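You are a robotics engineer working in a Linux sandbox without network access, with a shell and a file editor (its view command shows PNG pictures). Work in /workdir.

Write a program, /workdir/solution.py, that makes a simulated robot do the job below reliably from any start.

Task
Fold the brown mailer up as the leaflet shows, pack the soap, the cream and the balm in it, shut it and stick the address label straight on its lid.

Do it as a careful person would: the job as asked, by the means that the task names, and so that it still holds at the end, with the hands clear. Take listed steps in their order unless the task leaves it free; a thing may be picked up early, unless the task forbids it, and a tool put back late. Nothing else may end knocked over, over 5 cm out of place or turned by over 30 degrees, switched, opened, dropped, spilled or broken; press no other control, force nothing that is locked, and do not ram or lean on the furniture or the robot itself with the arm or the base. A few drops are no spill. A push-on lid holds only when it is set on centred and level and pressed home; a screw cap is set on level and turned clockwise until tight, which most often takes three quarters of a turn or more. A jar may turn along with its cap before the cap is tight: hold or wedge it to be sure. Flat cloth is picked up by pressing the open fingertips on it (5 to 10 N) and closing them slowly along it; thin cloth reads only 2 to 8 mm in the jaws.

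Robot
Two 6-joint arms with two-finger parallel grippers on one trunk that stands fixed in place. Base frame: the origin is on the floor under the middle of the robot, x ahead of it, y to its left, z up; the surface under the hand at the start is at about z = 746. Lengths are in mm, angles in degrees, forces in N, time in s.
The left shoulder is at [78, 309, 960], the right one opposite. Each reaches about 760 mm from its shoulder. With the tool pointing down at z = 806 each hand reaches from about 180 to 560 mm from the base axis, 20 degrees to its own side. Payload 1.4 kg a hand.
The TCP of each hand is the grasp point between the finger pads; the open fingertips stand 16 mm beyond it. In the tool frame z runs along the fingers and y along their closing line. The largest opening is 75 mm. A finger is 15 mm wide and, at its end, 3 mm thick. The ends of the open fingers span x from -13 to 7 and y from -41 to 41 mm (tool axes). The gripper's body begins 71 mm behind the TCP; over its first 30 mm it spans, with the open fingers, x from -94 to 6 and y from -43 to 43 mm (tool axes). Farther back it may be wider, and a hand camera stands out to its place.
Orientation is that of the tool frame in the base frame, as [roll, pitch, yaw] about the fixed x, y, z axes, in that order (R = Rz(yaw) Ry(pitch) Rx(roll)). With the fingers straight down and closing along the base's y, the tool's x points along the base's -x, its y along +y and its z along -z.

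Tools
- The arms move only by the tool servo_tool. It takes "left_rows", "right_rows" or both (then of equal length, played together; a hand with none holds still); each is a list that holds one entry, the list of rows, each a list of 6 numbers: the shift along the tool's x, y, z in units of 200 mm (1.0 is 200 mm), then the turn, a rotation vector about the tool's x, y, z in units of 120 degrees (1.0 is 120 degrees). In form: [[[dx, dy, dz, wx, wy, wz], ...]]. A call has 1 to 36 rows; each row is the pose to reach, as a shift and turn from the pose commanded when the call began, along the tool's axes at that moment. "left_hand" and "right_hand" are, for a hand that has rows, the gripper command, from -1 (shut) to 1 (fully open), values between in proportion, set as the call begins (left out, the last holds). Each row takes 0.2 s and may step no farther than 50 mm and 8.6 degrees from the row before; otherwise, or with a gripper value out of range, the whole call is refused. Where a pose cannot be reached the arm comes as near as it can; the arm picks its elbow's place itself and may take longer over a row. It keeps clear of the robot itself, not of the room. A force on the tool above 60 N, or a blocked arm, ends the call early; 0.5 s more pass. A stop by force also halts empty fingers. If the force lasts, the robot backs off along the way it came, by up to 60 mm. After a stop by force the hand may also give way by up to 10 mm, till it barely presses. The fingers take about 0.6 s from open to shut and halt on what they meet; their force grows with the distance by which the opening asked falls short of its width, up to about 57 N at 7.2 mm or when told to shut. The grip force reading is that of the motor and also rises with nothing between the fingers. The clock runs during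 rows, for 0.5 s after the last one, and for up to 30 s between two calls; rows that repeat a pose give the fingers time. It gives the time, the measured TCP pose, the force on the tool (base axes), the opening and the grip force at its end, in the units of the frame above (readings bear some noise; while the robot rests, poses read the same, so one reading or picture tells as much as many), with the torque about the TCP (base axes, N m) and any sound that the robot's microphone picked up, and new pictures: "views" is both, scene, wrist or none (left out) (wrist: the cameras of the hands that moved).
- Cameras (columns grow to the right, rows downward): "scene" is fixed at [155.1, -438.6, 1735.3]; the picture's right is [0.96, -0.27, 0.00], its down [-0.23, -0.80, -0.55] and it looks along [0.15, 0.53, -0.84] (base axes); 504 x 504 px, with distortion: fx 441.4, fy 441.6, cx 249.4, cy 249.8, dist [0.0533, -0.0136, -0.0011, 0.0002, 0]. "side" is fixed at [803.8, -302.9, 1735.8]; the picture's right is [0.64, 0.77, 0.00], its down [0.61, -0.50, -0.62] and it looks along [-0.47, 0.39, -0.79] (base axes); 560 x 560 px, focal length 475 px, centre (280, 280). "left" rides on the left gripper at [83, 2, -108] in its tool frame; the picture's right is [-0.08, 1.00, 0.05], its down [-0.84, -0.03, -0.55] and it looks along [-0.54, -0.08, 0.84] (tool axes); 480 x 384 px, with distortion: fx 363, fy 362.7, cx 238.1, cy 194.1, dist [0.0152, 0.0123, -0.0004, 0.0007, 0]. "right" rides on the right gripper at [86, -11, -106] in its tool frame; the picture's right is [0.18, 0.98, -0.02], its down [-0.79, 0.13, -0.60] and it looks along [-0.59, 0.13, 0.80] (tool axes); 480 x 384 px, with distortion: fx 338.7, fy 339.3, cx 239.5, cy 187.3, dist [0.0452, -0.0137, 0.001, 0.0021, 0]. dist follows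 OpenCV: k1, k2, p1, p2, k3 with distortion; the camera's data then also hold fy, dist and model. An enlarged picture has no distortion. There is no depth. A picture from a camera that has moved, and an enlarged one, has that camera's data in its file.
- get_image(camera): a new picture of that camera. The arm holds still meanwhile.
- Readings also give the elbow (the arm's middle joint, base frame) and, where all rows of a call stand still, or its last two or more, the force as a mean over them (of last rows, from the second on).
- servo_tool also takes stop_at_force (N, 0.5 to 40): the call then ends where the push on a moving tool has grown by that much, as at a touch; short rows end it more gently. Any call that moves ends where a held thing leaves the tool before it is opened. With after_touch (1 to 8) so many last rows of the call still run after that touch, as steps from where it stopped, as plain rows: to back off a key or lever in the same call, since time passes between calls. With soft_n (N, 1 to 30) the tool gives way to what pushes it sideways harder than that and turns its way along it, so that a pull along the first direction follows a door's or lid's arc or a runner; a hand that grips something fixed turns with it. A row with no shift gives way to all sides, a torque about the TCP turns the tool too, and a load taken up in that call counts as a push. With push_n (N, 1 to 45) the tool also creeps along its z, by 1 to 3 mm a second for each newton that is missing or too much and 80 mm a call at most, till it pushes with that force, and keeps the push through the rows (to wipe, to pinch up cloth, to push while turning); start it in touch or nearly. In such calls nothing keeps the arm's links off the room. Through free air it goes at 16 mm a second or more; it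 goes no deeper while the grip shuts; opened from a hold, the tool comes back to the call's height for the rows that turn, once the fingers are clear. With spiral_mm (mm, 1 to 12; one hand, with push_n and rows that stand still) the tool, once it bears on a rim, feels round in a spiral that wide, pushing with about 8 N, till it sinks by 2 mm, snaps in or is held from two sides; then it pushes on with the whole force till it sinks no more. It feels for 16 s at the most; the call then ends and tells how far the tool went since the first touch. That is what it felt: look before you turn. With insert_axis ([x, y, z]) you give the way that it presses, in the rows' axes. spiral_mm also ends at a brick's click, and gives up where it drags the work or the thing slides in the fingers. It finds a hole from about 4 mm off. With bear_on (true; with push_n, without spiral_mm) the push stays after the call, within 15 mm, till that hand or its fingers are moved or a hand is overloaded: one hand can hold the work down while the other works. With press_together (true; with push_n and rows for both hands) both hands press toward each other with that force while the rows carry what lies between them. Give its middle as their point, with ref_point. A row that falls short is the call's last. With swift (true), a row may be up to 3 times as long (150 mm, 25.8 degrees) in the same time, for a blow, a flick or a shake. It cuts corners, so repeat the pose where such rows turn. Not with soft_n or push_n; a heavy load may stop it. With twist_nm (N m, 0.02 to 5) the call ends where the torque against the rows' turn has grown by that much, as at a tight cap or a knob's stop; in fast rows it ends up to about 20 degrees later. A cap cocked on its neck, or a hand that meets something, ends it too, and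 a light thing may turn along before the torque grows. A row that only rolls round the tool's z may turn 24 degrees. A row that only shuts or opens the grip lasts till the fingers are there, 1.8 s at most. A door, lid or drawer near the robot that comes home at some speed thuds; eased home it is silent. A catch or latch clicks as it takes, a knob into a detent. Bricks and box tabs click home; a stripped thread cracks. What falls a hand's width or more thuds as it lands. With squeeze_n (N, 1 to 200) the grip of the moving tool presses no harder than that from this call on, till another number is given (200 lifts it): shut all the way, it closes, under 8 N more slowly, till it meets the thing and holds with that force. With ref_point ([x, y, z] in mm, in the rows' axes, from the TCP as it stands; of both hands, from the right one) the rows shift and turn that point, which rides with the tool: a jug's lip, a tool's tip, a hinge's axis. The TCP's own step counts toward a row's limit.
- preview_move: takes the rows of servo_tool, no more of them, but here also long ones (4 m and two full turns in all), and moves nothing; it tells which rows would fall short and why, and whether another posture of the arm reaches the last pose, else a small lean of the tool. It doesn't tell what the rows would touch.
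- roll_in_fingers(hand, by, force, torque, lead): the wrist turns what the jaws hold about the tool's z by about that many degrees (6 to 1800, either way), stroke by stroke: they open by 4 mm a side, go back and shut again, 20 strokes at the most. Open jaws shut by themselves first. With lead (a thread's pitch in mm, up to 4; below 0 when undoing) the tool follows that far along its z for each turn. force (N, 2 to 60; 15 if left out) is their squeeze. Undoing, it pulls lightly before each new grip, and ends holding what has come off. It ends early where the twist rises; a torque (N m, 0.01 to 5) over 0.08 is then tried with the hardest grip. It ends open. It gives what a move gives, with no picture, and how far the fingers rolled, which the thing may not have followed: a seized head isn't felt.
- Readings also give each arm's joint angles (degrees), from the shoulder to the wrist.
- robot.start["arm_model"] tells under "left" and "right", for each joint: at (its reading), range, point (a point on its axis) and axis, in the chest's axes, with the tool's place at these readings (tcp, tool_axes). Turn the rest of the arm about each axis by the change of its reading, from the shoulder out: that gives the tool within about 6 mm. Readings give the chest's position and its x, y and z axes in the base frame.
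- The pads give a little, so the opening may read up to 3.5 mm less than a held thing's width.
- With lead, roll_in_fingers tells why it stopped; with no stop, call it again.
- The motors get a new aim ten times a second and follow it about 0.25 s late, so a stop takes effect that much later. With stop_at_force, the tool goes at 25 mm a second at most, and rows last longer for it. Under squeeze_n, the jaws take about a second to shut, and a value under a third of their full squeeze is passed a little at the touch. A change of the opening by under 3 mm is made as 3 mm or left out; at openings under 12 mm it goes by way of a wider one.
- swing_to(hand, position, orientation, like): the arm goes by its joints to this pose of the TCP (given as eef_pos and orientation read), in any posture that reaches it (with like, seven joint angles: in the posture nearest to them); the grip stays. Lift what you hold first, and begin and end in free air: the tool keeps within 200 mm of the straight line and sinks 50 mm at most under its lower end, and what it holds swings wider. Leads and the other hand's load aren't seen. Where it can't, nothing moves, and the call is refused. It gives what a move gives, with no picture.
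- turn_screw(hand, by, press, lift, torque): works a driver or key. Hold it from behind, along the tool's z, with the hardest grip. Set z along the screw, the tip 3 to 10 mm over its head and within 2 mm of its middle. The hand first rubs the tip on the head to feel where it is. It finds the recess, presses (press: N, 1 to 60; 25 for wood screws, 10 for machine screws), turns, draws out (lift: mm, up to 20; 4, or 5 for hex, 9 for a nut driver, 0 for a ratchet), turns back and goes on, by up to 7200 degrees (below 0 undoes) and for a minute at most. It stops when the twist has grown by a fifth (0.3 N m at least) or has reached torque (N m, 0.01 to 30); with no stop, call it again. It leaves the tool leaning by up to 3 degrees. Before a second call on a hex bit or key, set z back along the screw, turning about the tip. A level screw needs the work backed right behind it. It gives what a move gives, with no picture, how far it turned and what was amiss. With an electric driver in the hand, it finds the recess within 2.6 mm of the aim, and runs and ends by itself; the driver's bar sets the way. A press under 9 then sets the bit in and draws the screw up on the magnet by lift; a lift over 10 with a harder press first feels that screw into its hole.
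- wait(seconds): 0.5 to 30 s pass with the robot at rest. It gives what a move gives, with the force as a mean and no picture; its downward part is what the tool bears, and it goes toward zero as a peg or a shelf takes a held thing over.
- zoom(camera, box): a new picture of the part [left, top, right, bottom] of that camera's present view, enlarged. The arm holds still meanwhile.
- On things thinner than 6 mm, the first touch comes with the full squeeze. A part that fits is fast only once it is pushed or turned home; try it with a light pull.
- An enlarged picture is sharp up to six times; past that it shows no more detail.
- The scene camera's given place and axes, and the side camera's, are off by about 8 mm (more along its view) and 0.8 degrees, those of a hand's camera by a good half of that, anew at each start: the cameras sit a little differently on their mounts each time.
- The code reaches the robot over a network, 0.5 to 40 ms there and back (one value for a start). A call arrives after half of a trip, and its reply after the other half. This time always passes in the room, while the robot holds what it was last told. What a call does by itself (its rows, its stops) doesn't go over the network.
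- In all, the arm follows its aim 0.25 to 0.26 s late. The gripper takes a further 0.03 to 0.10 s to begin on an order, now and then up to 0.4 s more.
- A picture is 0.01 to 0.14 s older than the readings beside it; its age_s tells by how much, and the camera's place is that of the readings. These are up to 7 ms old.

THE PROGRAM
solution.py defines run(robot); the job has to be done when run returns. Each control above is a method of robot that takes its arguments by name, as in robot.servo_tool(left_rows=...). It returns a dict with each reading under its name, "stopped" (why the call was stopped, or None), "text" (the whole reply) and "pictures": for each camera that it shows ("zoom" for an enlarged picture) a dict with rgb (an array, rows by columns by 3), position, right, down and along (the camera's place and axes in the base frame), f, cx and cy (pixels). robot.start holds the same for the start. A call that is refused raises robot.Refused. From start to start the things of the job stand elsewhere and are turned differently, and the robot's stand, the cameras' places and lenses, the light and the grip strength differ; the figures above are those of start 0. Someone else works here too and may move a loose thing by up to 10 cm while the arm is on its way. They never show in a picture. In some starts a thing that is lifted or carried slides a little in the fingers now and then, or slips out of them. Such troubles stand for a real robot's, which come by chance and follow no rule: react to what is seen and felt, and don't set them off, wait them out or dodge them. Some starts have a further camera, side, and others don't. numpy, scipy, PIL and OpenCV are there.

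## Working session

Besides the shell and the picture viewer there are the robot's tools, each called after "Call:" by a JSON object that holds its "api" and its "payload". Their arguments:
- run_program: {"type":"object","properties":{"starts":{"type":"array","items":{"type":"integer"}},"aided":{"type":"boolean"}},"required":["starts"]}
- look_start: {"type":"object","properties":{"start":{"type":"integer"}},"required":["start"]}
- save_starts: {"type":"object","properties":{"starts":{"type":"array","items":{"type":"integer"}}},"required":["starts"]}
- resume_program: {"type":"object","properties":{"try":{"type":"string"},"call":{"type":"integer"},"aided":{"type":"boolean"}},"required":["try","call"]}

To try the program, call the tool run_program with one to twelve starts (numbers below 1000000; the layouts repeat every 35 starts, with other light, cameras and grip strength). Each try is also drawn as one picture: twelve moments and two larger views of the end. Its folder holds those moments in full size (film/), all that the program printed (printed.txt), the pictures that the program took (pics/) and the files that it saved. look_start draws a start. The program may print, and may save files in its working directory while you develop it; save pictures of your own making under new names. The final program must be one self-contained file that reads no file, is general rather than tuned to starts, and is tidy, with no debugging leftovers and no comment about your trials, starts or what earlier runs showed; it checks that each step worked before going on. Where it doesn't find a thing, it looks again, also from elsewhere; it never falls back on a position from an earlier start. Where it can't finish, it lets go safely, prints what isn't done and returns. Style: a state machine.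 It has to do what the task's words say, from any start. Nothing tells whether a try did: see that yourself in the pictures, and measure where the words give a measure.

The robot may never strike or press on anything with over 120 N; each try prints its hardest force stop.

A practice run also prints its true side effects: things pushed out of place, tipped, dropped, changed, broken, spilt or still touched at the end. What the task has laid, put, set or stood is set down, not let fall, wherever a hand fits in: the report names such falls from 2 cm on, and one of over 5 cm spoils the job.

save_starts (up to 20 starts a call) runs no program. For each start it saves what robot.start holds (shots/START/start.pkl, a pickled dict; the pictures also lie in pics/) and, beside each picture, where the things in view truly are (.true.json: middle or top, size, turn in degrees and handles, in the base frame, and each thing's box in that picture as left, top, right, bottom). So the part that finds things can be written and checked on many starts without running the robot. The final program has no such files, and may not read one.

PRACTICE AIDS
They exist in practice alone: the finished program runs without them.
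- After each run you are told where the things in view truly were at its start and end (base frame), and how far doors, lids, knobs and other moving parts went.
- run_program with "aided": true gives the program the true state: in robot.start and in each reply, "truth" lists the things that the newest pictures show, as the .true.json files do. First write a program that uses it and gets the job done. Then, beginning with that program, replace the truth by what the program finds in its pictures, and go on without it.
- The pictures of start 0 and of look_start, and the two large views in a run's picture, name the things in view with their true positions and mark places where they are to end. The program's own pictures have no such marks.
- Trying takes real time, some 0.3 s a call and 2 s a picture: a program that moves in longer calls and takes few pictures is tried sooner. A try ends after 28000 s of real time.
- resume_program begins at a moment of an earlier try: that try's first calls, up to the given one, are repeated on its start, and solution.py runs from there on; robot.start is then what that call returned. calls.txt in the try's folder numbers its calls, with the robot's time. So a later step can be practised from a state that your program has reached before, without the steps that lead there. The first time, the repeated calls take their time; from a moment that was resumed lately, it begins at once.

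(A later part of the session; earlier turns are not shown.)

```bash
cd /workdir; cat src/h_walls.py src/i_sides.py; cat exp/e15.py exp/e16.py; ls tools exp; cat tools/bm
```

```text
from f_moves import *  # DEV


# ---------------------------------------------------------------- front and back walls, ears

OVERBEND, SET_AT = 140.0, 150.0


class WallFolder(Mover):
    """Card springs back by about two fifths, so each crease is held far beyond square until it sets."""

    def flap_rim(self, side, u, outer=0.0, roll=0.0):
        angles = {side + " outer": outer, side + " top": roll / 2, side + " inner": roll / 2}
        return self.rim(side + " inner", (u, SIGN[side] * INNER_END), SIGN[side] * 90, angles)

    def pry(self, hand):
        """Get a fingertip under the side flap: rub its edge up a little, then slide in along the table."""
        arm, way, opening = self.arms[hand], SIGN[hand], 50
        rim, spot = self.flap_rim(hand, -2), vec(0, way * opening / 2, TIP[2])
        inward = -rim[:3, 1]

        def at(out, up, tilt):
            return fork(rim, way, opening, tilt, 0, out, up + 1.9 * math.sin(math.radians(tilt)))

        def table():
            self.rig.press(hand, -3 * EZ, 2)
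            return apply(arm.pose, spot)[2] - apply(arm.goal, spot)[2] + 0.3

        self.go(hand, at(5, 22, 12), opening, [at(5, 0, 12)], 40)
        z = table()
        steps = ([(5, 0.6, 0, 0)] * 2 + [(3, 0.6, 0, 0), (1, 0.6, 1, 0)] + [(-0.5, 0.6, 2, 0)] * 2
                 + [(-0.5, 0, 2.5, -4)] * 2 + [(-0.5, 0, 4.5, -1)] * 2 + [(-0.5, k, 4.5, 0.3) for k in (3, 6, 9, 12, 12)])
        self.rig.play({hand: [at(out, z + up, 12) for out, up, _, _ in steps]}, None,
                      {hand: [push * inward + lift * EZ for _, _, push, lift in steps]})
        st(self, "rubbed", hand, spot)  # TRACE
        self.rig.line(hand, [at(6, 11, 12), at(6, 8, 45), at(6, 0, 45)], 50)
        z = table()
        self.rig.play({hand: [at(out, z, 45) for out in (6, 4, 2, 0, -2, -4, -6, -7)]}, None,
                      {hand: [0 * inward, inward, 2 * inward - 0.3 * EZ]})
        st(self, "wedged", hand, spot)  # TRACE

    def tipping(self, angle):
        return self.panel("bottom", {"bottom": angle}) @ inv(self.place)

    def tip_up(self):
        """Take the left flap and swing the blank up round its front crease, so that the lid leaves the table."""
        hand, swing = "left", 65

        def grasp(roll, lean, opening=THICK):
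            return fork(self.flap_rim(hand, 28, 0, roll), 1, opening, 90, lean, depth=24)

        roll, lean = self.choose(
            hand, [(abs(r - 60) / 200 + abs(b) / 100, (r, b)) for r in range(40, 91, 10) for b in range(-10, 31, 10)],
            [(lambda r, b, a=a: self.tipping(a) @ grasp(r, b), {}, THICK) for a in (0, 20, 40, swing)], mate=False)
        self.pry(hand)
        self.rig.line(hand, [fork(self.flap_rim(hand, -2), 1, 50, 48, 0, -18, 9),
                             shifted(grasp(40, lean, 50), -9 * EZ)], 40)
        st(self, "under", hand)  # TRACE
        self.rig.play({hand: [shifted(grasp(40, lean, w), -k * EZ)
                              for w, k in ((34, 9), (18, 9), (3, 8), (3, 4), (3, 0))]}, {hand: 0})
        st(self, "gripped", hand)  # TRACE
        if self.arms[hand].opening < 1:
            raise Failure("the side flap did not come off the table")
        self.rig.line(hand, [grasp(r, lean) for r in np.arange(40, roll + 1, 10)], 50)
        self.lift_off("right", 12)
        self.hold("right", -88, -45, 18, [{}, {"bottom": swing, "front": swing}])
        self.rig.line(hand, [self.tipping(a) @ grasp(roll, lean) for a in np.arange(5, swing + 1, 5)], 60)
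        st(self, "swung", hand)  # TRACE
        self.rig.call("wait", seconds=6)
        self.rig.line(hand, [self.tipping(a) @ grasp(roll, lean) for a in np.arange(swing - 5, 24, -5)], 60)
        self.rig.grip(hand, 30)
        self.rig.line(hand, [self.arms[hand].goal @ frame(p=(0, 0, -50))])
        st(self, "released", hand)  # TRACE

    def behind(self, panel, point, changes, off=0.0):
        """A stop on the outer face of a panel, in the shape that the mailer has after these changes."""
        angles = self.shape(changes)
        place, normal = self.face(panel, (*point, -off), angles)
        return Stop(place, -normal, angles)

    def raise_back(self):
        """Prop the lid on the left fingers, press the bottom down and swing the back wall upright."""
        stops = [self.behind("lid", (138, 78), {"left wing": 40})] + [
            self.behind("lid", (150, 78), {"bottom": 0, "back": a, "left wing": w})
            for a, w in ((44, 40), (62, 20), (80, 0), (98, 0))]
        poses = self.plan("left", stops, mate=False)
        low = shifted(poses[0], -10 * EZ)
        self.go("left", shifted(low, 80 * self.place[:3, 1]), 0, [low, shifted(low, 6 * EZ)])
        self.lift_off("right", 12)
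        self.hold("right", -15, 25, 26, [{"bottom": 0, "back": a} for a in (90, 100)])
        self.shove("left", poses[1:], [-2.5 * s.normal for s in stops[1:]], 35)
        st(self, "raised", "left")  # TRACE
        self.rig.call("wait", seconds=6)
        self.rig.line("left", poses[-2:0:-1], 80)
        self.lift_off("right", 12)
        st(self, "let go", "left")  # TRACE

    def crease(self, hand, panel, point, shapes, force, seconds, rest):
        """Push on a panel's outer face so that the mailer goes through these shapes, and ease back to one of them."""
        stops = [self.behind(panel, point, a, 10 * (i == 0)) for i, a in enumerate(shapes)]
        poses = self.plan(hand, stops)
        self.go(hand, poses[0], 0)
        self.shove(hand, poses, [-force * s.normal * min(1, i / 3) for i, s in enumerate(stops)], 35)
        st(self, panel, hand)  # TRACE
        self.rig.call("wait", seconds=seconds)
        self.rig.line(hand, poses[rest:-1][::-1], 45)
        st(self, panel, hand)  # TRACE

    def square_back(self, hand):
        self.crease(hand, "lid", (175, SIGN[hand] * 70), [{"back": self.angles["back"]}, {"back": 91}], 2.5, 0.5, 0)
        self.angles["back"] = 88

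    def bear_down(self, hand, wall, spot=TIP):
        """Press a wall on over while its ears give way, and keep it there until its crease has set."""
        arm, force = self.arms[hand], 20.0
        push = unit(self.panel(wall, {wall: OVERBEND})[:3, 2] - 2.2 * EZ)
        for _ in range(8):
            self.rig.press(hand, force * push, 5)
            u, _, z = apply(inv(self.place) @ arm.pose, spot)
            along = DEPTH + (u if wall == "front" else -u)
            angle = 180 - math.degrees(math.atan2(z - 5, along))
            st(self, f"{wall} {force:.0f} N {angle:.0f}", hand)  # TRACE
            force = np.clip(force + np.clip(1.3 * (SET_AT - angle), -7, 5) - 1.5, 5, 30)
        self.rig.press(hand, 3 * push, 3)
        self.angles.update({wall: 88, f"left {wall} ear": -14, f"right {wall} ear": -14})

    def set_back(self):
        self.hold("right", 0, -188, 36, [{"back": a} for a in range(70, 145, 8)], 72)
        now = self.angles["back"]
        steps = np.linspace(now, OVERBEND - 4, 1 + math.ceil((OVERBEND - now) / 25))
        stops = [self.behind("lid", (144, 72), {"back": a}, 9 * (a == now)) for a in steps]
        stops += [self.behind("lid", (128, 55), {"back": OVERBEND}), self.behind("back", (113, 35), {"back": OVERBEND + 4})]
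        stops[-1].lean = 15
        poses = self.plan("left", stops)
        self.go("left", poses[0], 0)
        self.shove("left", poses, [-s.normal * 4 * min(1, (s.angles["back"] - now) / 90) for s in stops], 35)
        st(self, "back", "left")  # TRACE
        self.bear_down("left", "back")
        self.rig.line("left", poses[max(0, np.searchsorted(steps, 82) - 1):-1][::-1], 80)
        st(self, "back", "left")  # TRACE

    def set_front(self):
        """Carry the front wall's edge up on an open finger, then push it on over with the fingertip."""
        hand, opening = "left", 26
        crease = self.rim("bottom", (-DEPTH, 26), 180)
        steps = [self.angles["front"] - 8] + [a for a in range(40, 146, 15) if a > self.angles["front"] + 5]

        def at(way, tilt, lean, angle, out=0.0):
            edge = 62.6 * vec(math.cos(math.radians(angle)), math.sin(math.radians(angle))) + (0, MID)
            slope = math.radians(max(angle, 90 - tilt))
            tip = edge - 11 * vec(math.cos(slope), math.sin(slope))
            return fork(crease, way, opening, tilt, lean, tip[0] + MID + out, max(tip[1], 5))

        pick = self.choose(
            hand, [(abs(t - 20) / 40 + abs(b) / 100, (w, t, b)) for w in (1, -1) for t in (8, 14, 20) for b in (-20, 0, 20)],
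            [(lambda w, t, b, a=a: at(w, t, b, a, 6), self.shape({"front": 0}), opening) for a in (steps[0], 90, 145)])
        first = at(*pick, steps[0], 6)
        self.go(hand, shifted(first, 40 * EZ), opening, [first])
        poses = [at(*pick, a) for a in steps]
        self.shove(hand, poses, [max(0, a - 25) / 24 * self.panel("front", {"front": a})[:3, 2] for a in steps], 11)
        st(self, "front", hand)  # TRACE
        self.bear_down(hand, "front", vec(0, pick[0] * opening / 2, TIP[2]))
        self.rig.line(hand, [at(*pick, a) for a in (130, 110, 90, 70)] + [shifted(at(*pick, 70), 30 * EZ)], 80)
        st(self, "front", hand)  # TRACE

    def fold_ear(self, side, wall):
        """The push is low on the ear, so that it hardly tips the wall that carries it."""
        ear, end = f"{side} {wall} ear", 157
        now, upright = self.angles.get(ear, 0.0), self.angles[wall]
        steps = np.linspace(now, end, 1 + math.ceil((end - now) / 24))
        sunk = min(upright, 76) if wall == "back" else upright
        shapes = [{ear: a, wall: np.interp(a, (90, end), (upright, sunk))} for a in steps]
        point = (70 if wall == "back" else -68, SIGN[side] * 139)
        self.crease(side, ear, point, shapes, 2.0, 8, max(0, np.searchsorted(steps, 86) - 1))
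        self.angles.update({ear: 93, wall: sunk})
from h_walls import *  # DEV


# ---------------------------------------------------------------- the double side walls

def polar(length, angle):
    return length * vec(math.cos(math.radians(angle)), math.sin(math.radians(angle)))


def heading_of(pose):
    return math.degrees(math.atan2(pose[1, 0], pose[0, 0]))


def on_flap(outer, roll, along):
    """How far out from the side crease, and how high, a point on the inner wall's outer face is."""
    return (polar(TOP_AT - WIDTH, outer) + polar(INNER_AT - TOP_AT, outer + roll / 2) + polar(along, outer + roll)
            + polar(MID, outer + roll - 90) + (0, MID))


class SideFolder(WallFolder):

    def take_front(self, hand, shapes=()):
        """Grip the front wall from above. That squares it, and the box then goes with this hand."""
        s, opening = SIGN[hand], 44
        upright = self.shape({"front": 90})

        def at(way, lean, v):
            return fork(self.rim("front", (-DEPTH - HEIGHT, s * v), 180, upright), way, THICK, 90, lean, depth=28)

        options = [(w, b, v) for w in (1, -1) for b in range(-40, 41, 10) for v in (24, 40, 56)]
        centres, radii, _ = body_spheres(self.arms[hand], [at(*o) for o in options], 0)
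        across = (radii - s * apply(inv(self.place), centres)[..., 1]).max(1)
        pose = at(*self.choose(hand, list(zip(across / 80, options)),
                               [(at, {**upright, **a}, opening) for a in shapes or [{}]], False, ["front"]))
        self.go(hand, shifted(pose, 45 * EZ), opening, [pose])
        self.rig.grip(hand, 0)
        st(self, "took", hand)  # TRACE
        if not 1 < self.arms[hand].opening < 5:
            raise Failure("the front wall is not in the fingers")
        self.rig.press(hand, -12 * EZ)
        slip = gap(self.place, self.arms[hand].pose)[:3] - gap(self.place, pose)[:3]
        self.angles, self.grasp = upright, shifted(inv(self.place) @ pose, slip * EY)
        self.follow(hand)

    def follow(self, hand):
        """The box stands where the hand that grips it has got to."""
        pose = self.arms[hand].pose
        turn = placed(0, 0, heading_of(pose @ inv(self.grasp)))
        self.place = shifted(turn, (pose[:3, 3] - apply(turn, self.grasp[:3, 3])) * vec(1, 1, 0))

    def carry(self, hand, place):
        """Slide the held box to another place."""
        self.shove(hand, [place @ self.grasp] * 2, [np.zeros(3), -8 * EZ], 50)
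        self.follow(hand)

    def lean_front(self, hand, angle):
        """Swing the gripped front wall round its crease."""
        poses = [self.panel("front", {"front": a}) @ inv(self.panel("front")) @ self.place @ self.grasp
                 for a in np.linspace(self.angles["front"], angle, 4)[1:]]
        self.shove(hand, poses, [-8 * EZ] * 3, 40)
        self.angles["front"], self.grasp = angle, inv(self.place) @ poses[-1]
        self.follow(hand)

    def heel(self, hand, angle):
        """Roll the held box so that its flap on the far side from this hand leaves the table."""
        pose = self.place @ hinge(vec(0, SIGN[hand] * WIDTH, 0), -SIGN[hand] * EX, angle) @ self.grasp
        self.shove(hand, [pose, pose], [np.zeros(3), -12 * EZ * (angle == 0)], 40)
        if angle == 0:
            self.follow(hand)

    def raise_flap(self, hand):
        """Carry the side flap up by its edge until the outer wall stands and the inner wall leans in."""
        s, opening = SIGN[hand], 30
        crease = self.rim("bottom", (-2, s * WIDTH), s * 90)
        length = INNER_END - INNER_AT

        def at(lean, outer, roll):
            tilt = np.interp(outer, (10, 90), (40, 25))
            tip = on_flap(outer, roll, length) - polar(15, max(outer + roll, 90 - tilt))
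            return fork(crease, s, opening, tilt, -s * lean * min(1, outer / 60), tip[0], max(tip[1], 4))

        steps = ((10, 8), (25, 12), (45, 16), (65, 22), (82, 32), (92, 50), (94, 75))
        lean, = self.choose(hand, [(b / 200, (b,)) for b in range(0, 41, 5)],
                            [(lambda b, k=k: at(b, *k), self.angles, opening) for k in steps[2::2]])
        self.go(hand, fork(crease, s, 50, 40, 0, 180, 75), 50)
        self.heel(other(hand), 12)
        st(self, "heeled", other(hand))  # TRACE
        self.rig.line(hand, [fork(crease, s, 50, 40, 0, *tip) for tip in ((150, 56), (108, 38))], 50)
        self.heel(other(hand), 0)
        crease = self.rim("bottom", (-2, s * WIDTH), s * 90)
        st(self, "under", hand)  # TRACE
        self.shove(hand, [at(lean, *k) for k in steps[1:]], [crease[:3, :3] @ vec(0, *polar(1, sum(k) + 90)) for k in steps[1:]],
                   60, opening)
        st(self, "flap up", hand)  # TRACE
        self.rig.call("wait", seconds=5)
        self.rig.line(hand, [at(lean, *k) for k in ((85, 55), (65, 40), (45, 28), (32, 22))], 80)
        st(self, "flap eased", hand)  # TRACE

    def roll_flap(self, hand):
        """One finger rolls the inner wall over the ears, the other backs the outer wall; then they pinch."""
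        s, wide = SIGN[hand], 62
        crease = self.rim("bottom", (28, s * WIDTH), s * 90)
        outer, roll = self.angles[hand + " outer"], self.angles[hand + " top"] + self.angles[hand + " inner"]

        def over(lean, outer, roll, tilt, off=0.0):
            tip = on_flap(outer, roll, 38) + polar(off + 1, outer + roll - 90) + polar(wide, -tilt)
            less = np.interp(outer + roll, (80, 200), (lean - 22, 0))
            return shifted(fork(crease, s, wide, tilt, s * (less - lean), *tip), -1.2 * less * self.place[:3, 0])

        def astride(lean, opening, height, tilt):
            return fork(crease, s, opening, tilt, -s * lean, MID, height)

        steep = np.clip(112 - outer - roll, 20, 50)
        steps = [(outer, roll, steep, 10), ((outer + 85) / 2, roll + 8, steep), (86, 55, 22), (92, 80, 20), (92, 108, 15)]
        lean, = self.choose(hand, [(b / 50, (b,)) for b in (44, 48)],
                            [(lambda b: over(b, *steps[0]), self.angles, wide),
                             (lambda b: over(b, *steps[-1]), self.angles, wide),
                             (lambda b: astride(b, 12, 25, 0), self.angles, 30)],
                            skip=[n for n in PANELS if n.startswith(hand) and "wing" not in n])
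        self.go(hand, over(lean, *steps[0]), wide)
        self.shove(hand, [over(lean, *k) for k in steps[1:]],
                   [crease[:3, :3] @ vec(0, *polar(1 + k[1] / 40, k[0] + k[1] + 90)) for k in steps[1:]], 45)
        st(self, "over", hand)  # TRACE
        for opening, height, tilt in ((52, 38, 6), (36, 30, 2), (20, 28, 0)):
            self.shove(hand, [astride(lean, opening, height, tilt)] * 2, [-1.5 * EZ] * 2, 50, opening)
            st(self, "pinch", hand)  # TRACE
        self.rig.play({hand: [astride(lean, 9, 26, 0)] * 5}, {hand: 0})
        st(self, "shut", hand); note(self.rig.heard)  # TRACE
        touch = 66 - 79 * math.cos(math.radians(lean)) + 6.5 * math.sin(math.radians(lean))
        if "click" not in self.rig.heard:
            self.rig.grip(hand, 0, squeeze_n=9)
            for force in (14, 26):
                self.shove(hand, [astride(lean, 9, touch, 0)] * 3, [-force * EZ] * 3, 30)
                st(self, "press", hand); note(self.rig.heard)  # TRACE
            self.rig.grip(hand, 0, squeeze_n=200)
        self.rig.heard = ""
        self.rig.grip(hand, 24)
        st(self, "open", hand)  # TRACE
        self.rig.grip(hand, 0)
        self.angles.update({f"{hand} {part}": 90.0 for part in ("outer", "top", "inner", "front ear", "back ear")})

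    def let_go(self, hand, opening=36, height=55):
        self.rig.grip(hand, opening, 2)
        self.rig.line(hand, [shifted(self.arms[hand].goal, height * EZ)])
def main(robot):
    job=revive(SideFolder,robot); rig=job.rig; true_obstacles(job)
    true_look(job)
    job.set_back(); true_look(job)
    job.set_front(); true_look(job); checkpoint(job,'walls')
    for w in ('back','front'): job.fold_ear('left',w); true_look(job)
    job.lift_off('right',40)
    job.take_front('left',[{'back':88}]); job.carry('left',placed(390,40,0)); true_look(job); checkpoint(job,'held')
    for w in ('back','front'): job.fold_ear('right',w); true_look(job)
    job.square_back('right'); true_look(job); checkpoint(job,'ears')
    job.raise_flap('right'); job.angles.update({'right outer':40,'right top':25,'right inner':8}); true_look(job); checkpoint(job,'flap up')
    job.roll_flap('right'); note(rig.heard); job.park('right'); snap(job,130,at=(0,-60,40)); checkpoint(job,'rolled')
def main(robot):
    job=revive(SideFolder,robot); rig=job.rig; true_obstacles(job)
    job.roll_flap('right'); job.follow('left'); job.grasp=inv(job.place)@job.arms['right'].pose; job.let_go('left'); true_look(job); checkpoint(job,'right done')
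    job.carry('right',placed(390,-30,0))
    job.raise_flap('left'); job.angles.update({'left outer':40,'left top':25,'left inner':8}); true_look(job); checkpoint(job,'flap up')
    job.roll_flap('left'); job.let_go('right'); job.let_go('left'); job.park('right'); job.park('left'); snap(job,130,at=(0,0,60)); true_look(job); checkpoint(job,'rolled')
exp:
calib.py
e1.py
e10.py
e11.py
e12.py
e13.py
e14.py
e15.py
e16.py
e2.py
e3.py
e3b.py
e4.py
e5.py
e5b.py
e6.py
e7.py
e8.py
e9.py

tools:
bm
build.py
ctx.py
dev.py
film.py
last
layouts.py
mock.py
n
nn
rect0.py
ser.py
sheet.py
show.py
t1.py
t10.py
t2.py
t3.py
t4.py
t5.py
t6.py
t7.py
t8.py
t9.py
#!/bin/sh
# build + mock: tools/bm exp runs/../ck.pkl [start]
cd /workdir; python3 tools/build.py exp/$1.py ${2:+runs/$2} && timeout 200 python3 tools/mock.py ${3:-31} | cut -c1-440 | grep -v " at \[\|^ *[~^]*$" | tail -${4:-14}
```

```bash
cd /workdir; cat tools/mock.py tools/build.py tools/ctx.py tools/show.py tools/layouts.py; cat tools/nn; ls runs | tail -8; ls runs/049_start31 runs/049_start31/pics; cd tools; python3 layouts.py
```

```text
"""dry run of solution.py with an ideal fake robot (no physics); pictures are those of the start"""
import sys,pickle,os,numpy as np
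from scipy.spatial.transform import Rotation
g={'__name__':'sol'}; exec(compile(open('/workdir/solution.py').read(),'solution.py','exec'),g)
class R:
    Refused=RuntimeError
    def __init__(s,n):
        s.start=pickle.load(open(f'/workdir/shots/{n}/start.pkl','rb')); s.r={k:v for k,v in s.start.items() if k not in('pictures','arm_model')}; s.r['pictures']={}; s.first=True
    def servo_tool(s,**k):
        job=g['DEV']['job']; n=0
        for h,a in job.arms.items():
            if s.first: s.r[h+'_grip_width']=a.opening
            if h+'_rows' in k:
                rows=np.array(k[h+'_rows'][0]); n=len(rows); assert n<=36
                rows=np.r_[np.zeros((1,6)),rows]; m=3 if k.get('swift') else 1
                assert np.linalg.norm(np.diff(rows[:,:3],axis=0),axis=1).max()*200<=50*m,'step'
                Q=Rotation.from_rotvec(rows[:,3:]*120,degrees=True); assert np.degrees((Q[:-1].inv()*Q[1:]).magnitude().max())<=8.6*m,'turn'
            T=a.chain.links(a.wanted)[0]; s.r[h+'_eef_pos']=list(T[:3,3]); s.r[h+'_orientation']=list(Rotation.from_matrix(T[:3,:3]).as_euler('xyz',degrees=True))
            s.r[h+'_joint angles']=list(np.insert(a.wanted,2,0))
            if h+'_hand' in k: s.r[h+'_grip_width']=max(2,37.5*(k[h+'_hand']+1))
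        s.first=False; s.r['clock']+=.2*n+.55
        return dict(s.r)
    def preview_move(s,**k): print('p',end='',flush=True); return dict(text='')
    def wait(s,seconds): return dict(s.r)
    def get_image(s,camera): return dict(stopped=None,pictures={camera:s.start['pictures'][camera]})
    def zoom(s,camera,box): return dict(stopped=None,pictures={'zoom':s.start['pictures'][camera]})
os.makedirs('/tmp/mock',exist_ok=True); os.chdir('/tmp/mock')
g['MOCK']=True
g['run'](R(int(sys.argv[1]) if len(sys.argv)>1 else 0)); print(open('notes.txt').read())
"""build.py exp/NAME.py [checkpoint.pkl] -> solution.py (development build)"""
import sys,glob,base64,zlib
parts=[open(f).read() for f in sorted(glob.glob('/workdir/src/[a-z]_*.py'))]
s='\n'.join(l for p in parts for l in p.split('\n') if not l.endswith('# DEV'))
ck=base64.b64encode(zlib.compress(open(sys.argv[2],'rb').read())).decode() if len(sys.argv)>2 else ''
s+='\nCHECKPOINT = %r\n'%ck+open(sys.argv[1]).read()
compile(s,'solution.py','exec')
open('/workdir/solution.py','w').write(s)
"""ctx(ck) -> namespace of the dev build and a revived job (no robot)"""
import sys,glob,pickle,zlib,base64
def ctx(ck,cls='Mover',extra=''):
    s='\n'.join(l for f in sorted(glob.glob('/workdir/src/[a-z]_*.py')) for l in open(f).read().split('\n') if not l.endswith('# DEV'))
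    g={'__name__':'sol'}; exec(compile(s+'\n'+extra,'all.py','exec'),g); open('/tmp/all.py','w').write(s)
    g['CHECKPOINT']=base64.b64encode(zlib.compress(open('/workdir/runs/'+ck,'rb').read()))
    return g,g['revive'](g[cls],None)
"""show.py [run] [-c cols] [-s scale] [-n from to] [-k cams]: contact sheet of a run's pictures"""
import sys,glob,pickle,cv2,numpy as np,argparse
sys.path.insert(0,'/workdir/tools')
from sheet import sheet
p=argparse.ArgumentParser(); p.add_argument('run',nargs='?'); p.add_argument('-c',type=int,default=3); p.add_argument('-s',type=int,default=420); p.add_argument('-n',type=int,nargs=2,default=(0,99999)); p.add_argument('-i',type=int,nargs='*'); p.add_argument('-k',default='')
a=p.parse_args()
run=sorted(glob.glob('/workdir/runs/'+(a.run or '')+'*'))[-1]
ims=[]
for e in pickle.load(open(run+'/log.pkl','rb')):
    for c,pic in e['reply'].get('pictures',{}).items():
        if a.n[0]<=e['n']<=a.n[1] and (not a.k or c in a.k) and (not a.i or e['n'] in a.i):
            im=pic['rgb']; k=a.s/im.shape[1]; im=cv2.resize((255*np.clip(im/np.percentile(im,99.5),0,1)**.75).astype(np.uint8),None,fx=k,fy=k,interpolation=cv2.INTER_AREA if k<1 else cv2.INTER_CUBIC)
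            cv2.putText(im,'%d %s'%(e['n'],c),(4,16),0,.5,(0,255,255),1); ims.append(im)
print(run,len(ims)); ims=ims or [__import__('numpy').zeros((20,20,3),'uint8')]; sheet(ims,min(a.c,len(ims)),'/workdir/view/a.png')
from dev import *
def things(n):
    T={}
    for f in glob.glob(f'/workdir/shots/{n}/pics/*.true.json'):
        for t in json.load(open(f))['things']: T[t['name']]=t
    return T
if __name__=='__main__':
  ims=[]
  for n in range(35):
    T=things(n); k=.2
    im=np.full((int(720*k),int(1400*k),3),255,np.uint8)
    def px(p): p=np.array(p); return np.round(np.c_[(700-p[:,1])*k,(820-p[:,0])*k]*16).astype(np.int32)
    m=T['brown mailer']; M=placed(*m['centre'][:2],m['yaw']+90)
    for nme,p in PANELS.items(): cv2.fillPoly(im,[px(apply(M,np.c_[p.outline,0*p.outline[:,0]]))],(200,150,90) if nme!='bottom' else (150,100,50),cv2.LINE_AA,4)
    for nme,c in (('order board',(180,180,120)),('soap',(0,160,0)),('cream',(0,0,255)),('balm',(255,120,0)),('label feeder',(60,60,60)),('address label',(200,200,255))):
        if nme in T:
            t=T[nme]; P=placed(*t['centre'][:2],t['yaw']); a,b=np.array(t['size'][:2])/2
            cv2.fillPoly(im,[px(apply(P,[(a,b,0),(-a,b,0),(-a,-b,0),(a,-b,0)]))],c,cv2.LINE_AA,4)
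    for nme,t in T.items():
        if 'drawer' in nme:
            h=np.array(t['handles'][0])-np.array(t['axis'])*t['now']; d=np.cross(t['axis'],EZ)
            cv2.polylines(im,[px([h-900*d,h+900*d])],False,(255,0,0),1,cv2.LINE_AA,4)
        if 'corners' in t: cv2.polylines(im,[px(t['corners'])],True,(200,0,200),1,cv2.LINE_AA,4)
    cv2.polylines(im,[px([(172,422),(172,-422)])],False,(0,0,0),1,cv2.LINE_AA,4)
    cv2.drawMarker(im,tuple(int(v) for v in px([(350,0)])[0]//16),(0,0,0),cv2.MARKER_CROSS,6)
    cv2.putText(im,'%d: %d %d %d'%(n,*m['centre'][:2],m['yaw']+90),(3,12),0,.4,(0,0,0),1); im[-1]=0; im[:,-1]=0
    ims.append(im)
  sheet(ims,5,'/workdir/view/a.png')
#!/bin/sh
cd /workdir; tools/n | grep -v "plan \|search\|choose\|s\] $" | sed 's/ F \[[^]]*\]//' | cut -c1-${1:-200}; date
042_start31
043_start31
044_start31
045_start31
046_start31
047_start31
048_start31
049_start31
runs/049_start31:
calls.txt
ck_177.pkl
ck_186.pkl
ck_207.pkl
film
film.png
log.pkl
notes.txt
pics
printed.txt
solution.py

runs/049_start31/pics:
246_zoom.json
246_zoom.png
247_zoom.json
247_zoom.png
```

View /workdir/start0/pics/000_scene.png

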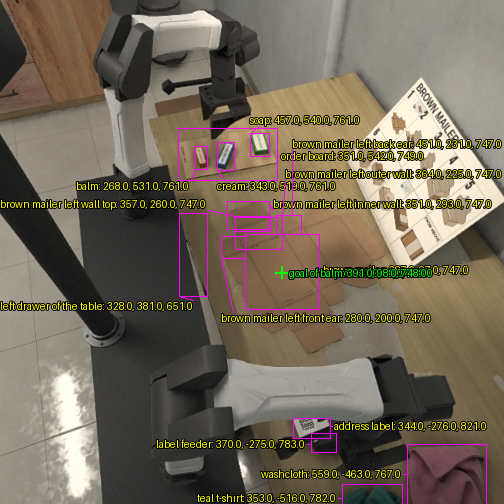

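View /workdir/view/a.png

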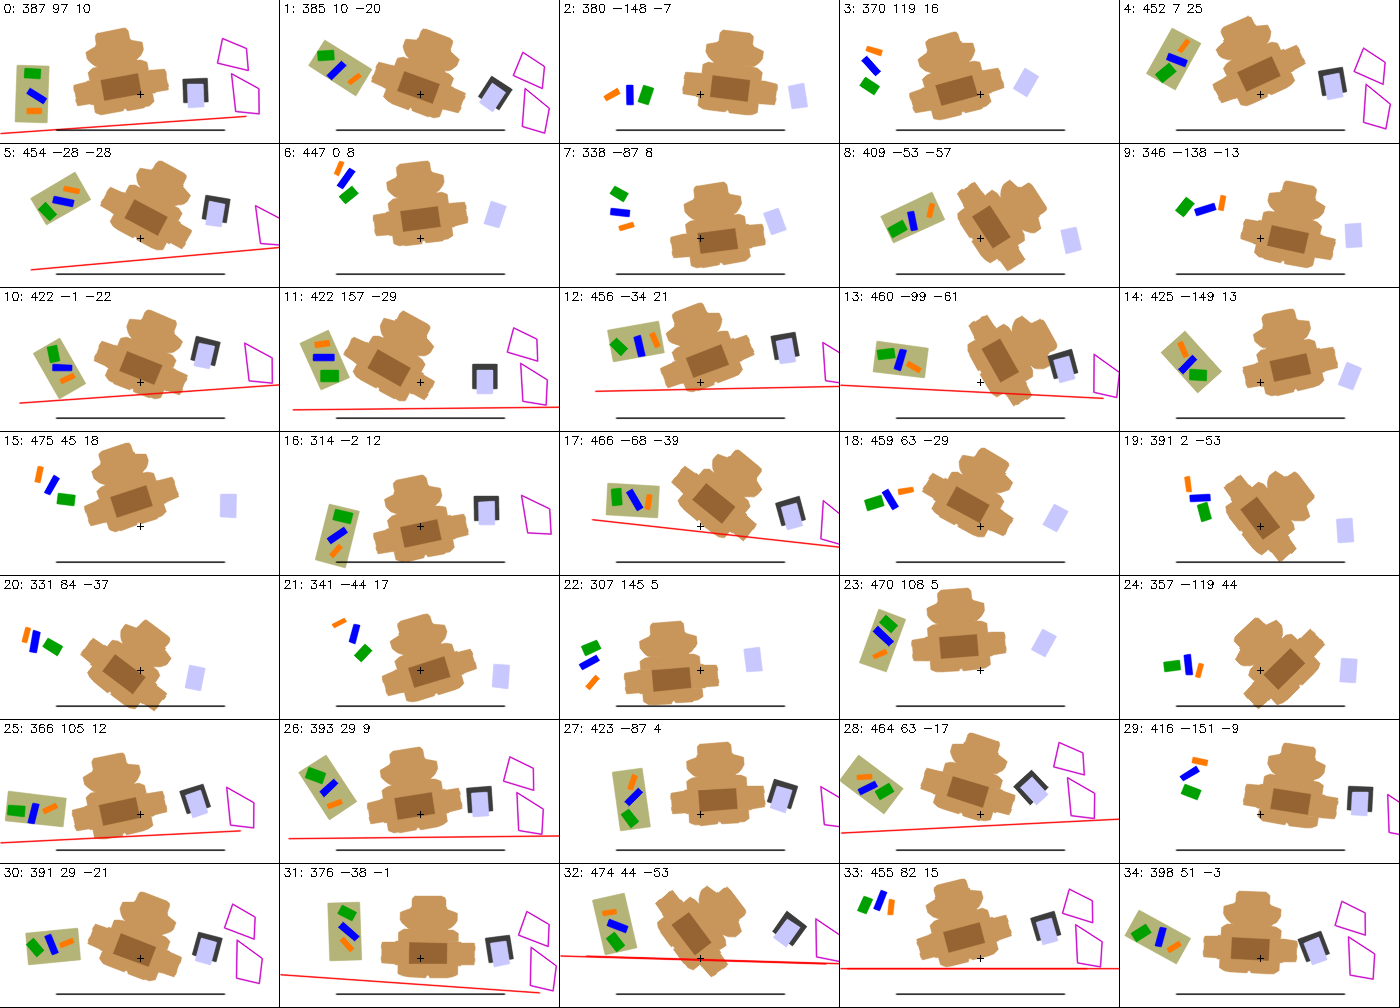

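View /workdir/runs/049_start31/pics/246_zoom.png

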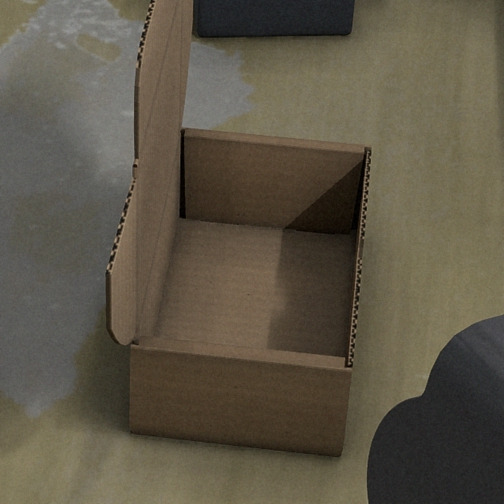

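```bash
cd /workdir; python3 - <<'E'
import pickle,glob,json
L=pickle.load(open('runs/049_start31/log.pkl','rb'))
T={}
for e in L:
    for t in e['reply'].get('truth',[]): T[t['name']]=t
for n,t in T.items():
    if any(k in n for k in('lid','tuck','goal','label','soap','right inner')) or n=='brown mailer': print(t)
print(list(T))
names={}
for f in glob.glob('shots/*/pics/*.true.json'):
    for t in json.load(open(f))['things']: names[t['name']]=t
print([n for n in names if n not in T])
for n in names:
    if n not in T and ('goal' in n or 'tuck' in n or 'lid' in n): print(names[n])
print([ (e['n'],e['reply']['clock'],round(e['wall']-L[0]['wall'])) for e in L[::8] if 'clock' in e['reply']])
E
cat runs/049_start31/notes.txt | cut -c1-190 | tail -32
```

```text
{'name': 'brown mailer', 'centre': [388.0, -27.0, 746.0], 'size': [196.0, 113.0, 3.0], 'yaw': -92.0, 'tilt': 0, 'foot_top_z': [744.0, 747.0]}
{'name': 'soap', 'centre': [579.0, 367.0, 759.0], 'size': [78.0, 45.0, 18.0], 'yaw': -118.0, 'tilt': 0, 'foot_top_z': [750.0, 768.0]}
{'name': 'address label', 'centre': [374.0, -398.0, 819.0], 'size': [76.0, 114.0, 0.0], 'yaw': -81.0, 'tilt': 0, 'foot_top_z': [819.0, 820.0]}
{'name': 'brown mailer right inner wall', 'centre': [385.0, -119.0, 778.0], 'handles': [[385.0, -118.0, 755.0]], 'moves': 'turns', 'axis': [-1.0, 0.03, 0.0], 'pivot': [385.0, -119.0, 809.0], 'now': 92.6, 'shut_open': [90.0, 0.0]}
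{'name': 'brown mailer right lid wing', 'centre': [443.0, -139.0, 864.0], 'handles': [[442.0, -162.0, 875.0]], 'moves': 'turns', 'axis': [-0.01, 0.0, -1.0], 'pivot': [444.0, -116.0, 862.0], 'now': 0.2, 'shut_open': [90.0, 0.0]}
{'name': 'brown mailer lid', 'centre': [446.0, -29.0, 864.0], 'moves': 'turns', 'axis': [-0.03, -1.0, 0.0], 'pivot': [446.0, -29.0, 809.0], 'now': 0.4, 'shut_open': [90.0, 0.0]}
{'name': 'brown mailer left lid wing', 'centre': [452.0, 81.0, 864.0], 'handles': [[455.0, 104.0, 875.0]], 'moves': 'turns', 'axis': [0.01, 0.0, 1.0], 'pivot': [449.0, 58.0, 862.0], 'now': -5.4, 'shut_open': [90.0, 0.0]}
{'name': 'brown mailer tuck flap', 'centre': [447.0, -29.0, 946.0], 'handles': [[448.0, -29.0, 967.0]], 'moves': 'turns', 'axis': [-0.03, -1.0, 0.0], 'pivot': [447.0, -29.0, 918.0], 'now': -0.0, 'shut_open': [90.0, 0.0]}
{'name': 'label feeder', 'centre': [399.0, -394.0, 782.0], 'size': [120.0, 118.0, 75.0], 'yaw': -81.0, 'tilt': 0, 'foot_top_z': [744.0, 819.0]}
['brown mailer', 'soap', 'brown mailer inside', 'cream', 'balm', 'address label', 'brown mailer front wall', 'brown mailer left front ear', 'brown mailer right inner wall', 'brown mailer right wall top', 'brown mailer left back ear', 'brown mailer right outer wall', 'brown mailer left outer wall', 'brown mailer back wall', 'brown mailer right front ear', 'brown mailer right back ear', 'brown mailer right lid wing', 'brown mailer lid', 'brown mailer left lid wing', 'brown mailer left inner wall', 'brown mailer left wall top', 'brown mailer tuck flap', 'label feeder', 'teal t-shirt', 'order board', 'washcloth', 'right drawer of the table']
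['left drawer of the table']
[(163, 369.0, 0), (171, 382.1, 35), (179, 394.5, 63), (187, 415.4, 104), (195, 428.4, 136), (203, 439.7, 157)]
[168 378s] 
[170 381s] !! {'heard': 'click, click'}
[170 381s] press r at [ 26.9 -95.   16.7] err [-1.1  0.3 -1.3] F [ 0.1 -0.1 13.8] w 9.40 TRUE Rinner=98 Rtop=82
[170 381s] click, click
[171 382s] press r at [ 21.8 -98.1   7.1] err [ -6.2  -2.8 -10.8] F [ 2.6  2.3 22.1] w 9.40 TRUE Rinner=95 Rtop=86
[171 382s] click, click
[173 384s] open r at [ 28.3 -94.   18. ] err [0.4 1.3 0. ] F [-0.6  0.1 -0.1] w 23.80 TRUE 
[177 389s] look [1.9 3.4 0.4] TRUE 
[177 389s] == CHECKPOINT right done TRUE 
[178 391s] choose left (35,) [0. 0. 0.]
[180 396s] heeled r at [ 25.6 -97.5  18.1] err [-2.  -1.8 -0.8] F [ 0.4  0.4 -0.3] w 8.60 TRUE Linner=4 box[392, -35, 766] yaw0 tilt12
[182 399s] under l at [ -0.4 188.7  52.4] err [-1.7  0.7 -1.7] F [ 0.1 -0.2 -0.3] w 49.50 TRUE Linner=10 Louter=13 Ltop=6 box[392, -31, 749] yaw0 tilt2
[183 404s] flap up l at [ 0.5 35.8 83.8] err [ 2.5  5.2 -2.3] F [-0.8  1.   2.6] w 29.60 TRUE Linner=16 Ltop=69 box[392, -32, 747] yaw0 tilt1
[185 413s] flap eased l at [ -2.  173.2  85.4] err [0.  0.1 0.4] F [-3.1 -0.5 -0.9] w 29.60 TRUE Linner=5 Llid wing=-5 Louter=36 Ltop=34
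[186 414s] look [3.4 3.3 0.4] TRUE 
[186 414s] == CHECKPOINT flap up TRUE 
[186 414s] choose left (48,) [0.  0.1 0.3]
[188 420s] over l at [20.4 88.1 42.7] err [-6.7  4.2 -8.4] F [ 1.  -1.9  1.6] w 61.60 TRUE Linner=20 Louter=90 Ltop=98 box[392, -32, 746] yaw0 tilt0
[189 421s] pinch l at [27.5 75.  40.2] err [ 0.2  1.1 -1.9] F [-1.8  0.6  2.1] w 51.90 TRUE Lback ear=95 Linner=22 box[391, -32, 746] yaw0 tilt0
[190 422s] pinch l at [29.6 81.5 34.5] err [ 2.1 -0.3  2.4] F [-1.   0.7  2.1] w 35.90 TRUE Lfront ear=95 Linner=41 box[391, -33, 746] yaw0 tilt0
[191 423s] pinch l at [30.6 88.  31.4] err [ 3.1 -1.8  1.9] F [-1.9  0.6  1.9] w 21.40 TRUE Lback ear=92 Lfront ear=92 Linner=62 box[391, -34, 746] yaw0 tilt0
[192 425s] shut l at [31.9 88.3 33. ] err [ 4.3 -7.   5.5] F [-1.4  2.1  2.3] w 17.90 TRUE Lback ear=90 Lfront ear=89 Linner=76 Ltop=89 box[392, -34, 746] yaw-1 tilt0
[192 425s] 
[194 427s] press l at [29.9 89.5 26. ] err [ 2.2 -5.8  6.6] F [-3.7  2.2 17.8] w 19.10 TRUE 
[194 427s] 
[195 428s] press l at [25.7 90.6 13.5] err [-2.  -4.7 -6. ] F [ 3.9 -1.1 18.7] w 21.80 TRUE 
[195 428s] 
[197 431s] open l at [29.8 96.1 19. ] err [ 2.1  0.8 -0.4] F [-0.7 -0.   0.6] w 23.80 TRUE Linner=100 Ltop=80 box[391, -34, 746] yaw0 tilt0
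[198 433s] !! {'heard': 'click, click'}
[207 444s] look [-4.1  4.9 -2. ] TRUE Rinner=93 box[388, -27, 746] yaw-2 tilt0
[207 444s] == CHECKPOINT rolled TRUE 
[207 444s] wall 166 cpu 2
```

```bash
cd /workdir; cat > src/k_lid.py <<'E'
from i_sides import *  # DEV


# ---------------------------------------------------------------- the lid

class Closer(SideFolder):

    def take_side(self, hand):
        """Grip a finished side wall from above, near its front end."""
        s = SIGN[hand]
        crease = self.rim("bottom", (-12, s * WIDTH), s * 90)

        def at(lean):
            return fork(crease, s, 9.7, 0, -s * lean, MID, 42)

        pose = at(*self.choose(hand, [(abs(b - 48) / 50, (b,)) for b in range(20, 57, 4)], [(at, self.angles, 36)],
                               skip=[n for n in PANELS if n.startswith(hand) and "wing" not in n]))
        self.go(hand, shifted(pose, 36 * EZ), 36, [pose])
        self.rig.grip(hand, 0)
        st(self, "took", hand)  # TRACE
        if not 6 < self.arms[hand].opening < 12:
            raise Failure("the side wall is not in the fingers")
        self.grasp = inv(self.place) @ pose
        self.rig.press(hand, -6 * EZ)

    def fold_wing(self, hand, end=152):
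        """One finger swings the wing round, then pinches it toward the other, which backs the lid."""
        s, opening, inward = SIGN[hand], 40, 30
        crease = self.rim("lid", (LID_AT + 58, s * WING_AT), s * 90)

        def at(tilt, lean, out, up, opening=opening):
            return fork(crease, s, opening, tilt, s * lean, *(vec(out, up) + polar(opening, -tilt)))

        now = self.angles.get(hand + " wing", 0.0)
        arc = [polar(42, a) for a in np.arange(now - 18, 75, 22)] + [(0, opening - 2), (-inward, opening - 2)]
        pick = self.choose(hand, [((90 - t) / 60 + abs(b - 28) / 60, (t, b)) for t in (90, 85) for b in range(12, 37, 4)],
                           [(lambda t, b, k=k: at(t, b, *k), self.angles, opening) for k in (arc[0], arc[-1])],
                           skip=[hand + " wing"])
        self.go(hand, at(*pick, *(arc[0] + (30, 0))), opening, [at(*pick, *arc[0])])
        self.shove(hand, [at(*pick, *k) for k in arc[1:]],
                   [2 * crease[:3, :3] @ unit(vec(0, -k[1], k[0])) for k in arc[1:]], 40)
        st(self, "wing round", hand)  # TRACE
        narrow = inward * math.tan(math.radians(180 - end)) + THICK
        self.shove(hand, [at(*pick, -inward, narrow, narrow)] * 3, [self.arms[hand].push] * 3, 40, narrow)
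        st(self, "wing pinched", hand)  # TRACE
        self.rig.call("wait", seconds=4)
        self.shove(hand, [at(*pick, *arc[-1]), at(*pick, 30, opening - 2)], [np.zeros(3)] * 2, 70, opening)
        st(self, "wing free", hand)  # TRACE
        self.angles[hand + " wing"] = 88

    def break_tuck(self, hand):
        """Grip the tuck and turn it square, so that its crease gives and the lid's does not."""
        s = SIGN[hand]

        def at(lean, v, angle):
            rim = self.rim("tuck", (TUCK_AT + 30, s * v), 0, self.shape({"tuck": angle}))
            return fork(rim, s, THICK, 90, -s * lean)

        now = self.angles.get("tuck", 0.0)
        pick = self.choose(hand, [(abs(b - 50) / 100, (b, v)) for b in range(30, 76, 5) for v in (35, 55)],
                           [(lambda b, v, a=a: at(b, v, a), self.shape({"tuck": a}), 26) for a in (now, 50, 98)],
                           skip=["tuck"])
        self.go(hand, at(*pick, now) @ frame(p=(0, 0, -60)), 30, [at(*pick, now)])
        self.rig.grip(hand, 0)
        st(self, "tuck gripped", hand)  # TRACE
        self.rig.line(hand, [at(*pick, a) for a in np.linspace(now, 98, 15)], 50)
        st(self, "tuck turned", hand)  # TRACE
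        self.rig.call("wait", seconds=3)
        self.rig.line(hand, [at(*pick, a) for a in np.linspace(92, 56, 7)], 50)
        self.rig.grip(hand, 26, 2)
        self.rig.line(hand, [at(*pick, 56) @ frame(p=(0, 0, -60))])
        st(self, "tuck free", hand)  # TRACE
        self.angles["tuck"] = 53

    def shut_lid(self, hand, bend=113):
        """Two fingertips take the corner between lid and tuck, which curls the tuck in, and swing it into the box."""
        s, along = SIGN[hand], 40
        corner = self.rim("lid", (TUCK_AT, 0), 0)

        def on_tuck(angle, off=0.0):
            return polar(along, angle) + polar(MID + off, angle - 90) + (0, MID)

        def forked(lean, behind, tuck, lid=0.0, off=0.0, roll=0.0, wider=0.0):
            span = on_tuck(bend) - (-behind, 0)
            swing = self.panel("lid", self.shape({"lid": lid})) @ inv(self.panel("lid"))
            tilt = 180 - math.degrees(math.atan2(span[1], span[0]))
            return swing @ fork(corner, s, np.linalg.norm(span) + wider, tilt + roll, -s * lean, *(on_tuck(tuck, off) - span))

        tuck, lid = self.angles["tuck"], self.angles.get("lid", 0.0)
        pick = self.choose(
            hand, [(b / 150 + abs(p - 40) / 80, (b, p)) for b in range(0, 51, 5) for p in (24, 32, 40, 48)],
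            [(lambda b, p, k=k: forked(b, p, *k), self.shape({"tuck": k[0], "lid": k[1]}), 52)
             for k in ((tuck, lid, 12), (bend, lid), (bend, 72))], False, ["tuck", "lid", "front"])
        opening = np.linalg.norm(on_tuck(bend) - (-pick[1], 0))
        self.go(hand, forked(*pick, tuck, lid, 14), opening)
        steps = np.linspace(tuck, bend, 5)
        self.shove(hand, [forked(*pick, a, lid) for a in steps], [-(a - tuck) / 12 * EZ for a in steps], 30)
        st(self, "forked", hand)  # TRACE
        self.let_go(other(hand), 30, 36)
        self.park(other(hand))
        for a in (15, 30, 45, 55, 64, 72):
            self.shove(hand, [forked(*pick, bend, a - k) for k in (5, 0)], [4.5 * forked(*pick, bend, a)[:3, 2] * 0 + 4.5 * forked(0, pick[1], bend, a)[:3, 2]] * 2, 40)
            st(self, f"lid {a}", hand)  # TRACE
        self.shove(hand, [forked(*pick, bend, 74, 0, 32)], [-3 * EZ], 40)
        st(self, "rolled", hand)  # TRACE
        self.shove(hand, [forked(*pick, bend, 76, 0, 34, 20)] * 2, [-3 * EZ] * 2, 40, opening + 20)
        st(self, "opened", hand)  # TRACE
        for force in (3, 8, 14):
            self.shove(hand, [forked(*pick, bend, 90, 0, 48, 20)] * 2, [-force * EZ] * 2, 40)
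            st(self, "pressed", hand); note(self.rig.heard, tr("lid", "tuck flap"))  # TRACE
        self.lift_off(hand, 50)
        st(self, "off", hand); note(tr("lid", "tuck flap"))  # TRACE
E
cat > exp/e17.py <<'E'
def main(robot):
    job=revive(Closer,robot); rig=job.rig; true_obstacles(job)
    job.take_side('right'); true_look(job)
    job.fold_wing('left'); true_look(job); checkpoint(job,'left wing')
    job.take_side('left'); job.let_go('right'); true_look(job)
    job.fold_wing('right'); true_look(job); checkpoint(job,'wings')
    job.break_tuck('right'); true_look(job); checkpoint(job,'tuck')
    job.shut_lid('right'); job.angles.update(lid=90,tuck=90); job.park('right'); rig.call('wait',seconds=5); note(tr('lid','tuck flap')); snap(job,130,at=(0,0,60)); checkpoint(job,'shut')
E
tools/bm e17 049_start31/ck_207.pkl 31 30
```

```text
[207 0s] choose right (36,) [0.]
[209 4s] Traceback (most recent call last): | main(robot) | job.take_side('right'); true_look(job) | raise Failure("the side wall is not in the fingers") | sol.Failure: the side wall is not in the fingers
[209 4s] wall 0 cpu 1
```

```bash
cd /workdir; python3 - <<'E'
s=open('tools/mock.py').read()
s=s.replace("max(2,37.5*(k[h+'_hand']+1))","max(width(),37.5*(k[h+'_hand']+1))").replace("class R:","""def width():
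    f=sys._getframe()
    while f:
        n=f.f_code.co_name
        if n in('take_side','roll_flap'): return 8.6
        if n=='pack': return f.f_locals.get('width',30)
        f=f.f_back
    return 2
class R:""")
open('tools/mock.py','w').write(s)
E
tools/bm e17 049_start31/ck_207.pkl 31 30
```

```text
[207 0s] choose right (36,) [0.]
[211 5s] choose left (90, 20) [0.  0.7]
[217 18s] == CHECKPOINT left wing TRUE 
[217 18s] choose left (48,) [0.3]
[223 28s] choose right (90, 24) [0.3 0.7]
[229 42s] == CHECKPOINT wings TRUE 
[229 42s] choose right (75, 35) [0.2 0.  5.8]
[229 42s] q[  15   43  152 -110   31  -93] margin -22 plate 96 table 112 mate 91 right wing -9 boxes [34, 384, 108, 212]
[229 42s] cent call last): | main(robot) | job.break_tuck('right'); true_look(job); checkpoint(job,'tuck') | pick = self.choose(hand, [(abs(b - 50) / 100, (b, v)) for b in range(30, 76, 5) for v in (35, 55)], | [(lambda b, v, a=a: at(b, v, a), self.shape({"tuck": a}), 26) for a in (now, 50, 98)], | skip=["tuck"]) | raise Failure(f"the {hand} hand has no room for its move") | sol.Failure: the right hand has no room for its move
[229 42s] wall 1 cpu 1
```

```bash
cd /workdir; python3 - <<'E'
s=open('src/k_lid.py').read()
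a=s.index("        now = self.angles.get(\"tuck\", 0.0)"); b=s.index("    def shut_lid")
s=s[:a]+'''        now = self.angles.get("tuck", 0.0)
        *pick, end = self.choose(
            hand, [(abs(b - 50) / 200 + (90 - e) / 60, (b, v, e))
                   for b in range(20, 76, 5) for v in (15, 35, 55) for e in range(55, 91, 5)],
            [(lambda b, v, e, k=k: at(b, v, now + k * (e - now)), self.angles, 26 if k < 1 else THICK) for k in (0, 0.6, 1)],
            skip=["tuck"])
        rest = SPRING * (end - 11)
        self.go(hand, at(*pick, now) @ frame(p=(0, 0, -60)), 30, [at(*pick, now)])
        self.rig.grip(hand, 0)
        st(self, "tuck gripped", hand)  # TRACE
        self.rig.line(hand, [at(*pick, a) for a in np.linspace(now, end, 14)], 50)
        st(self, "tuck turned", hand)  # TRACE
        self.rig.call("wait", seconds=3)
        self.rig.line(hand, [at(*pick, a) for a in np.linspace(end, rest, 7)], 50)
        self.rig.grip(hand, 26, 2)
        self.rig.line(hand, [at(*pick, rest) @ frame(p=(0, 0, -60))])
        st(self, "tuck free", hand)  # TRACE
        self.angles["tuck"] = rest

'''+s[b:]
s=s.replace("class Closer","SPRING = 0.64\n\n\nclass Closer").replace("4.5 * forked(*pick, bend, a)[:3, 2] * 0 + ","")
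open('src/k_lid.py','w').write(s)
E
tools/bm e17 049_start31/ck_207.pkl 31 30
```

```text
[207 0s] choose right (36,) [0.]
[211 5s] choose left (90, 20) [0.  0.7]
[217 18s] == CHECKPOINT left wing TRUE 
[217 18s] choose left (48,) [0.3]
[223 28s] choose right (90, 24) [0.3 0.7]
[229 42s] == CHECKPOINT wings TRUE 
[229 42s] choose right (50, 35, 75) [0.  0.  0.2]
[237 53s] == CHECKPOINT tuck TRUE 
[237 53s] choose right (45, 24) [0.  0.  0.5]
[251 77s] click, click TRUE 
[252 78s] click, click TRUE 
[253 78s] click, click TRUE 
[255 81s] TRUE 
[257 86s] TRUE 
[259 86s] == CHECKPOINT shut TRUE 
[259 86s] wall 2 cpu 2
```

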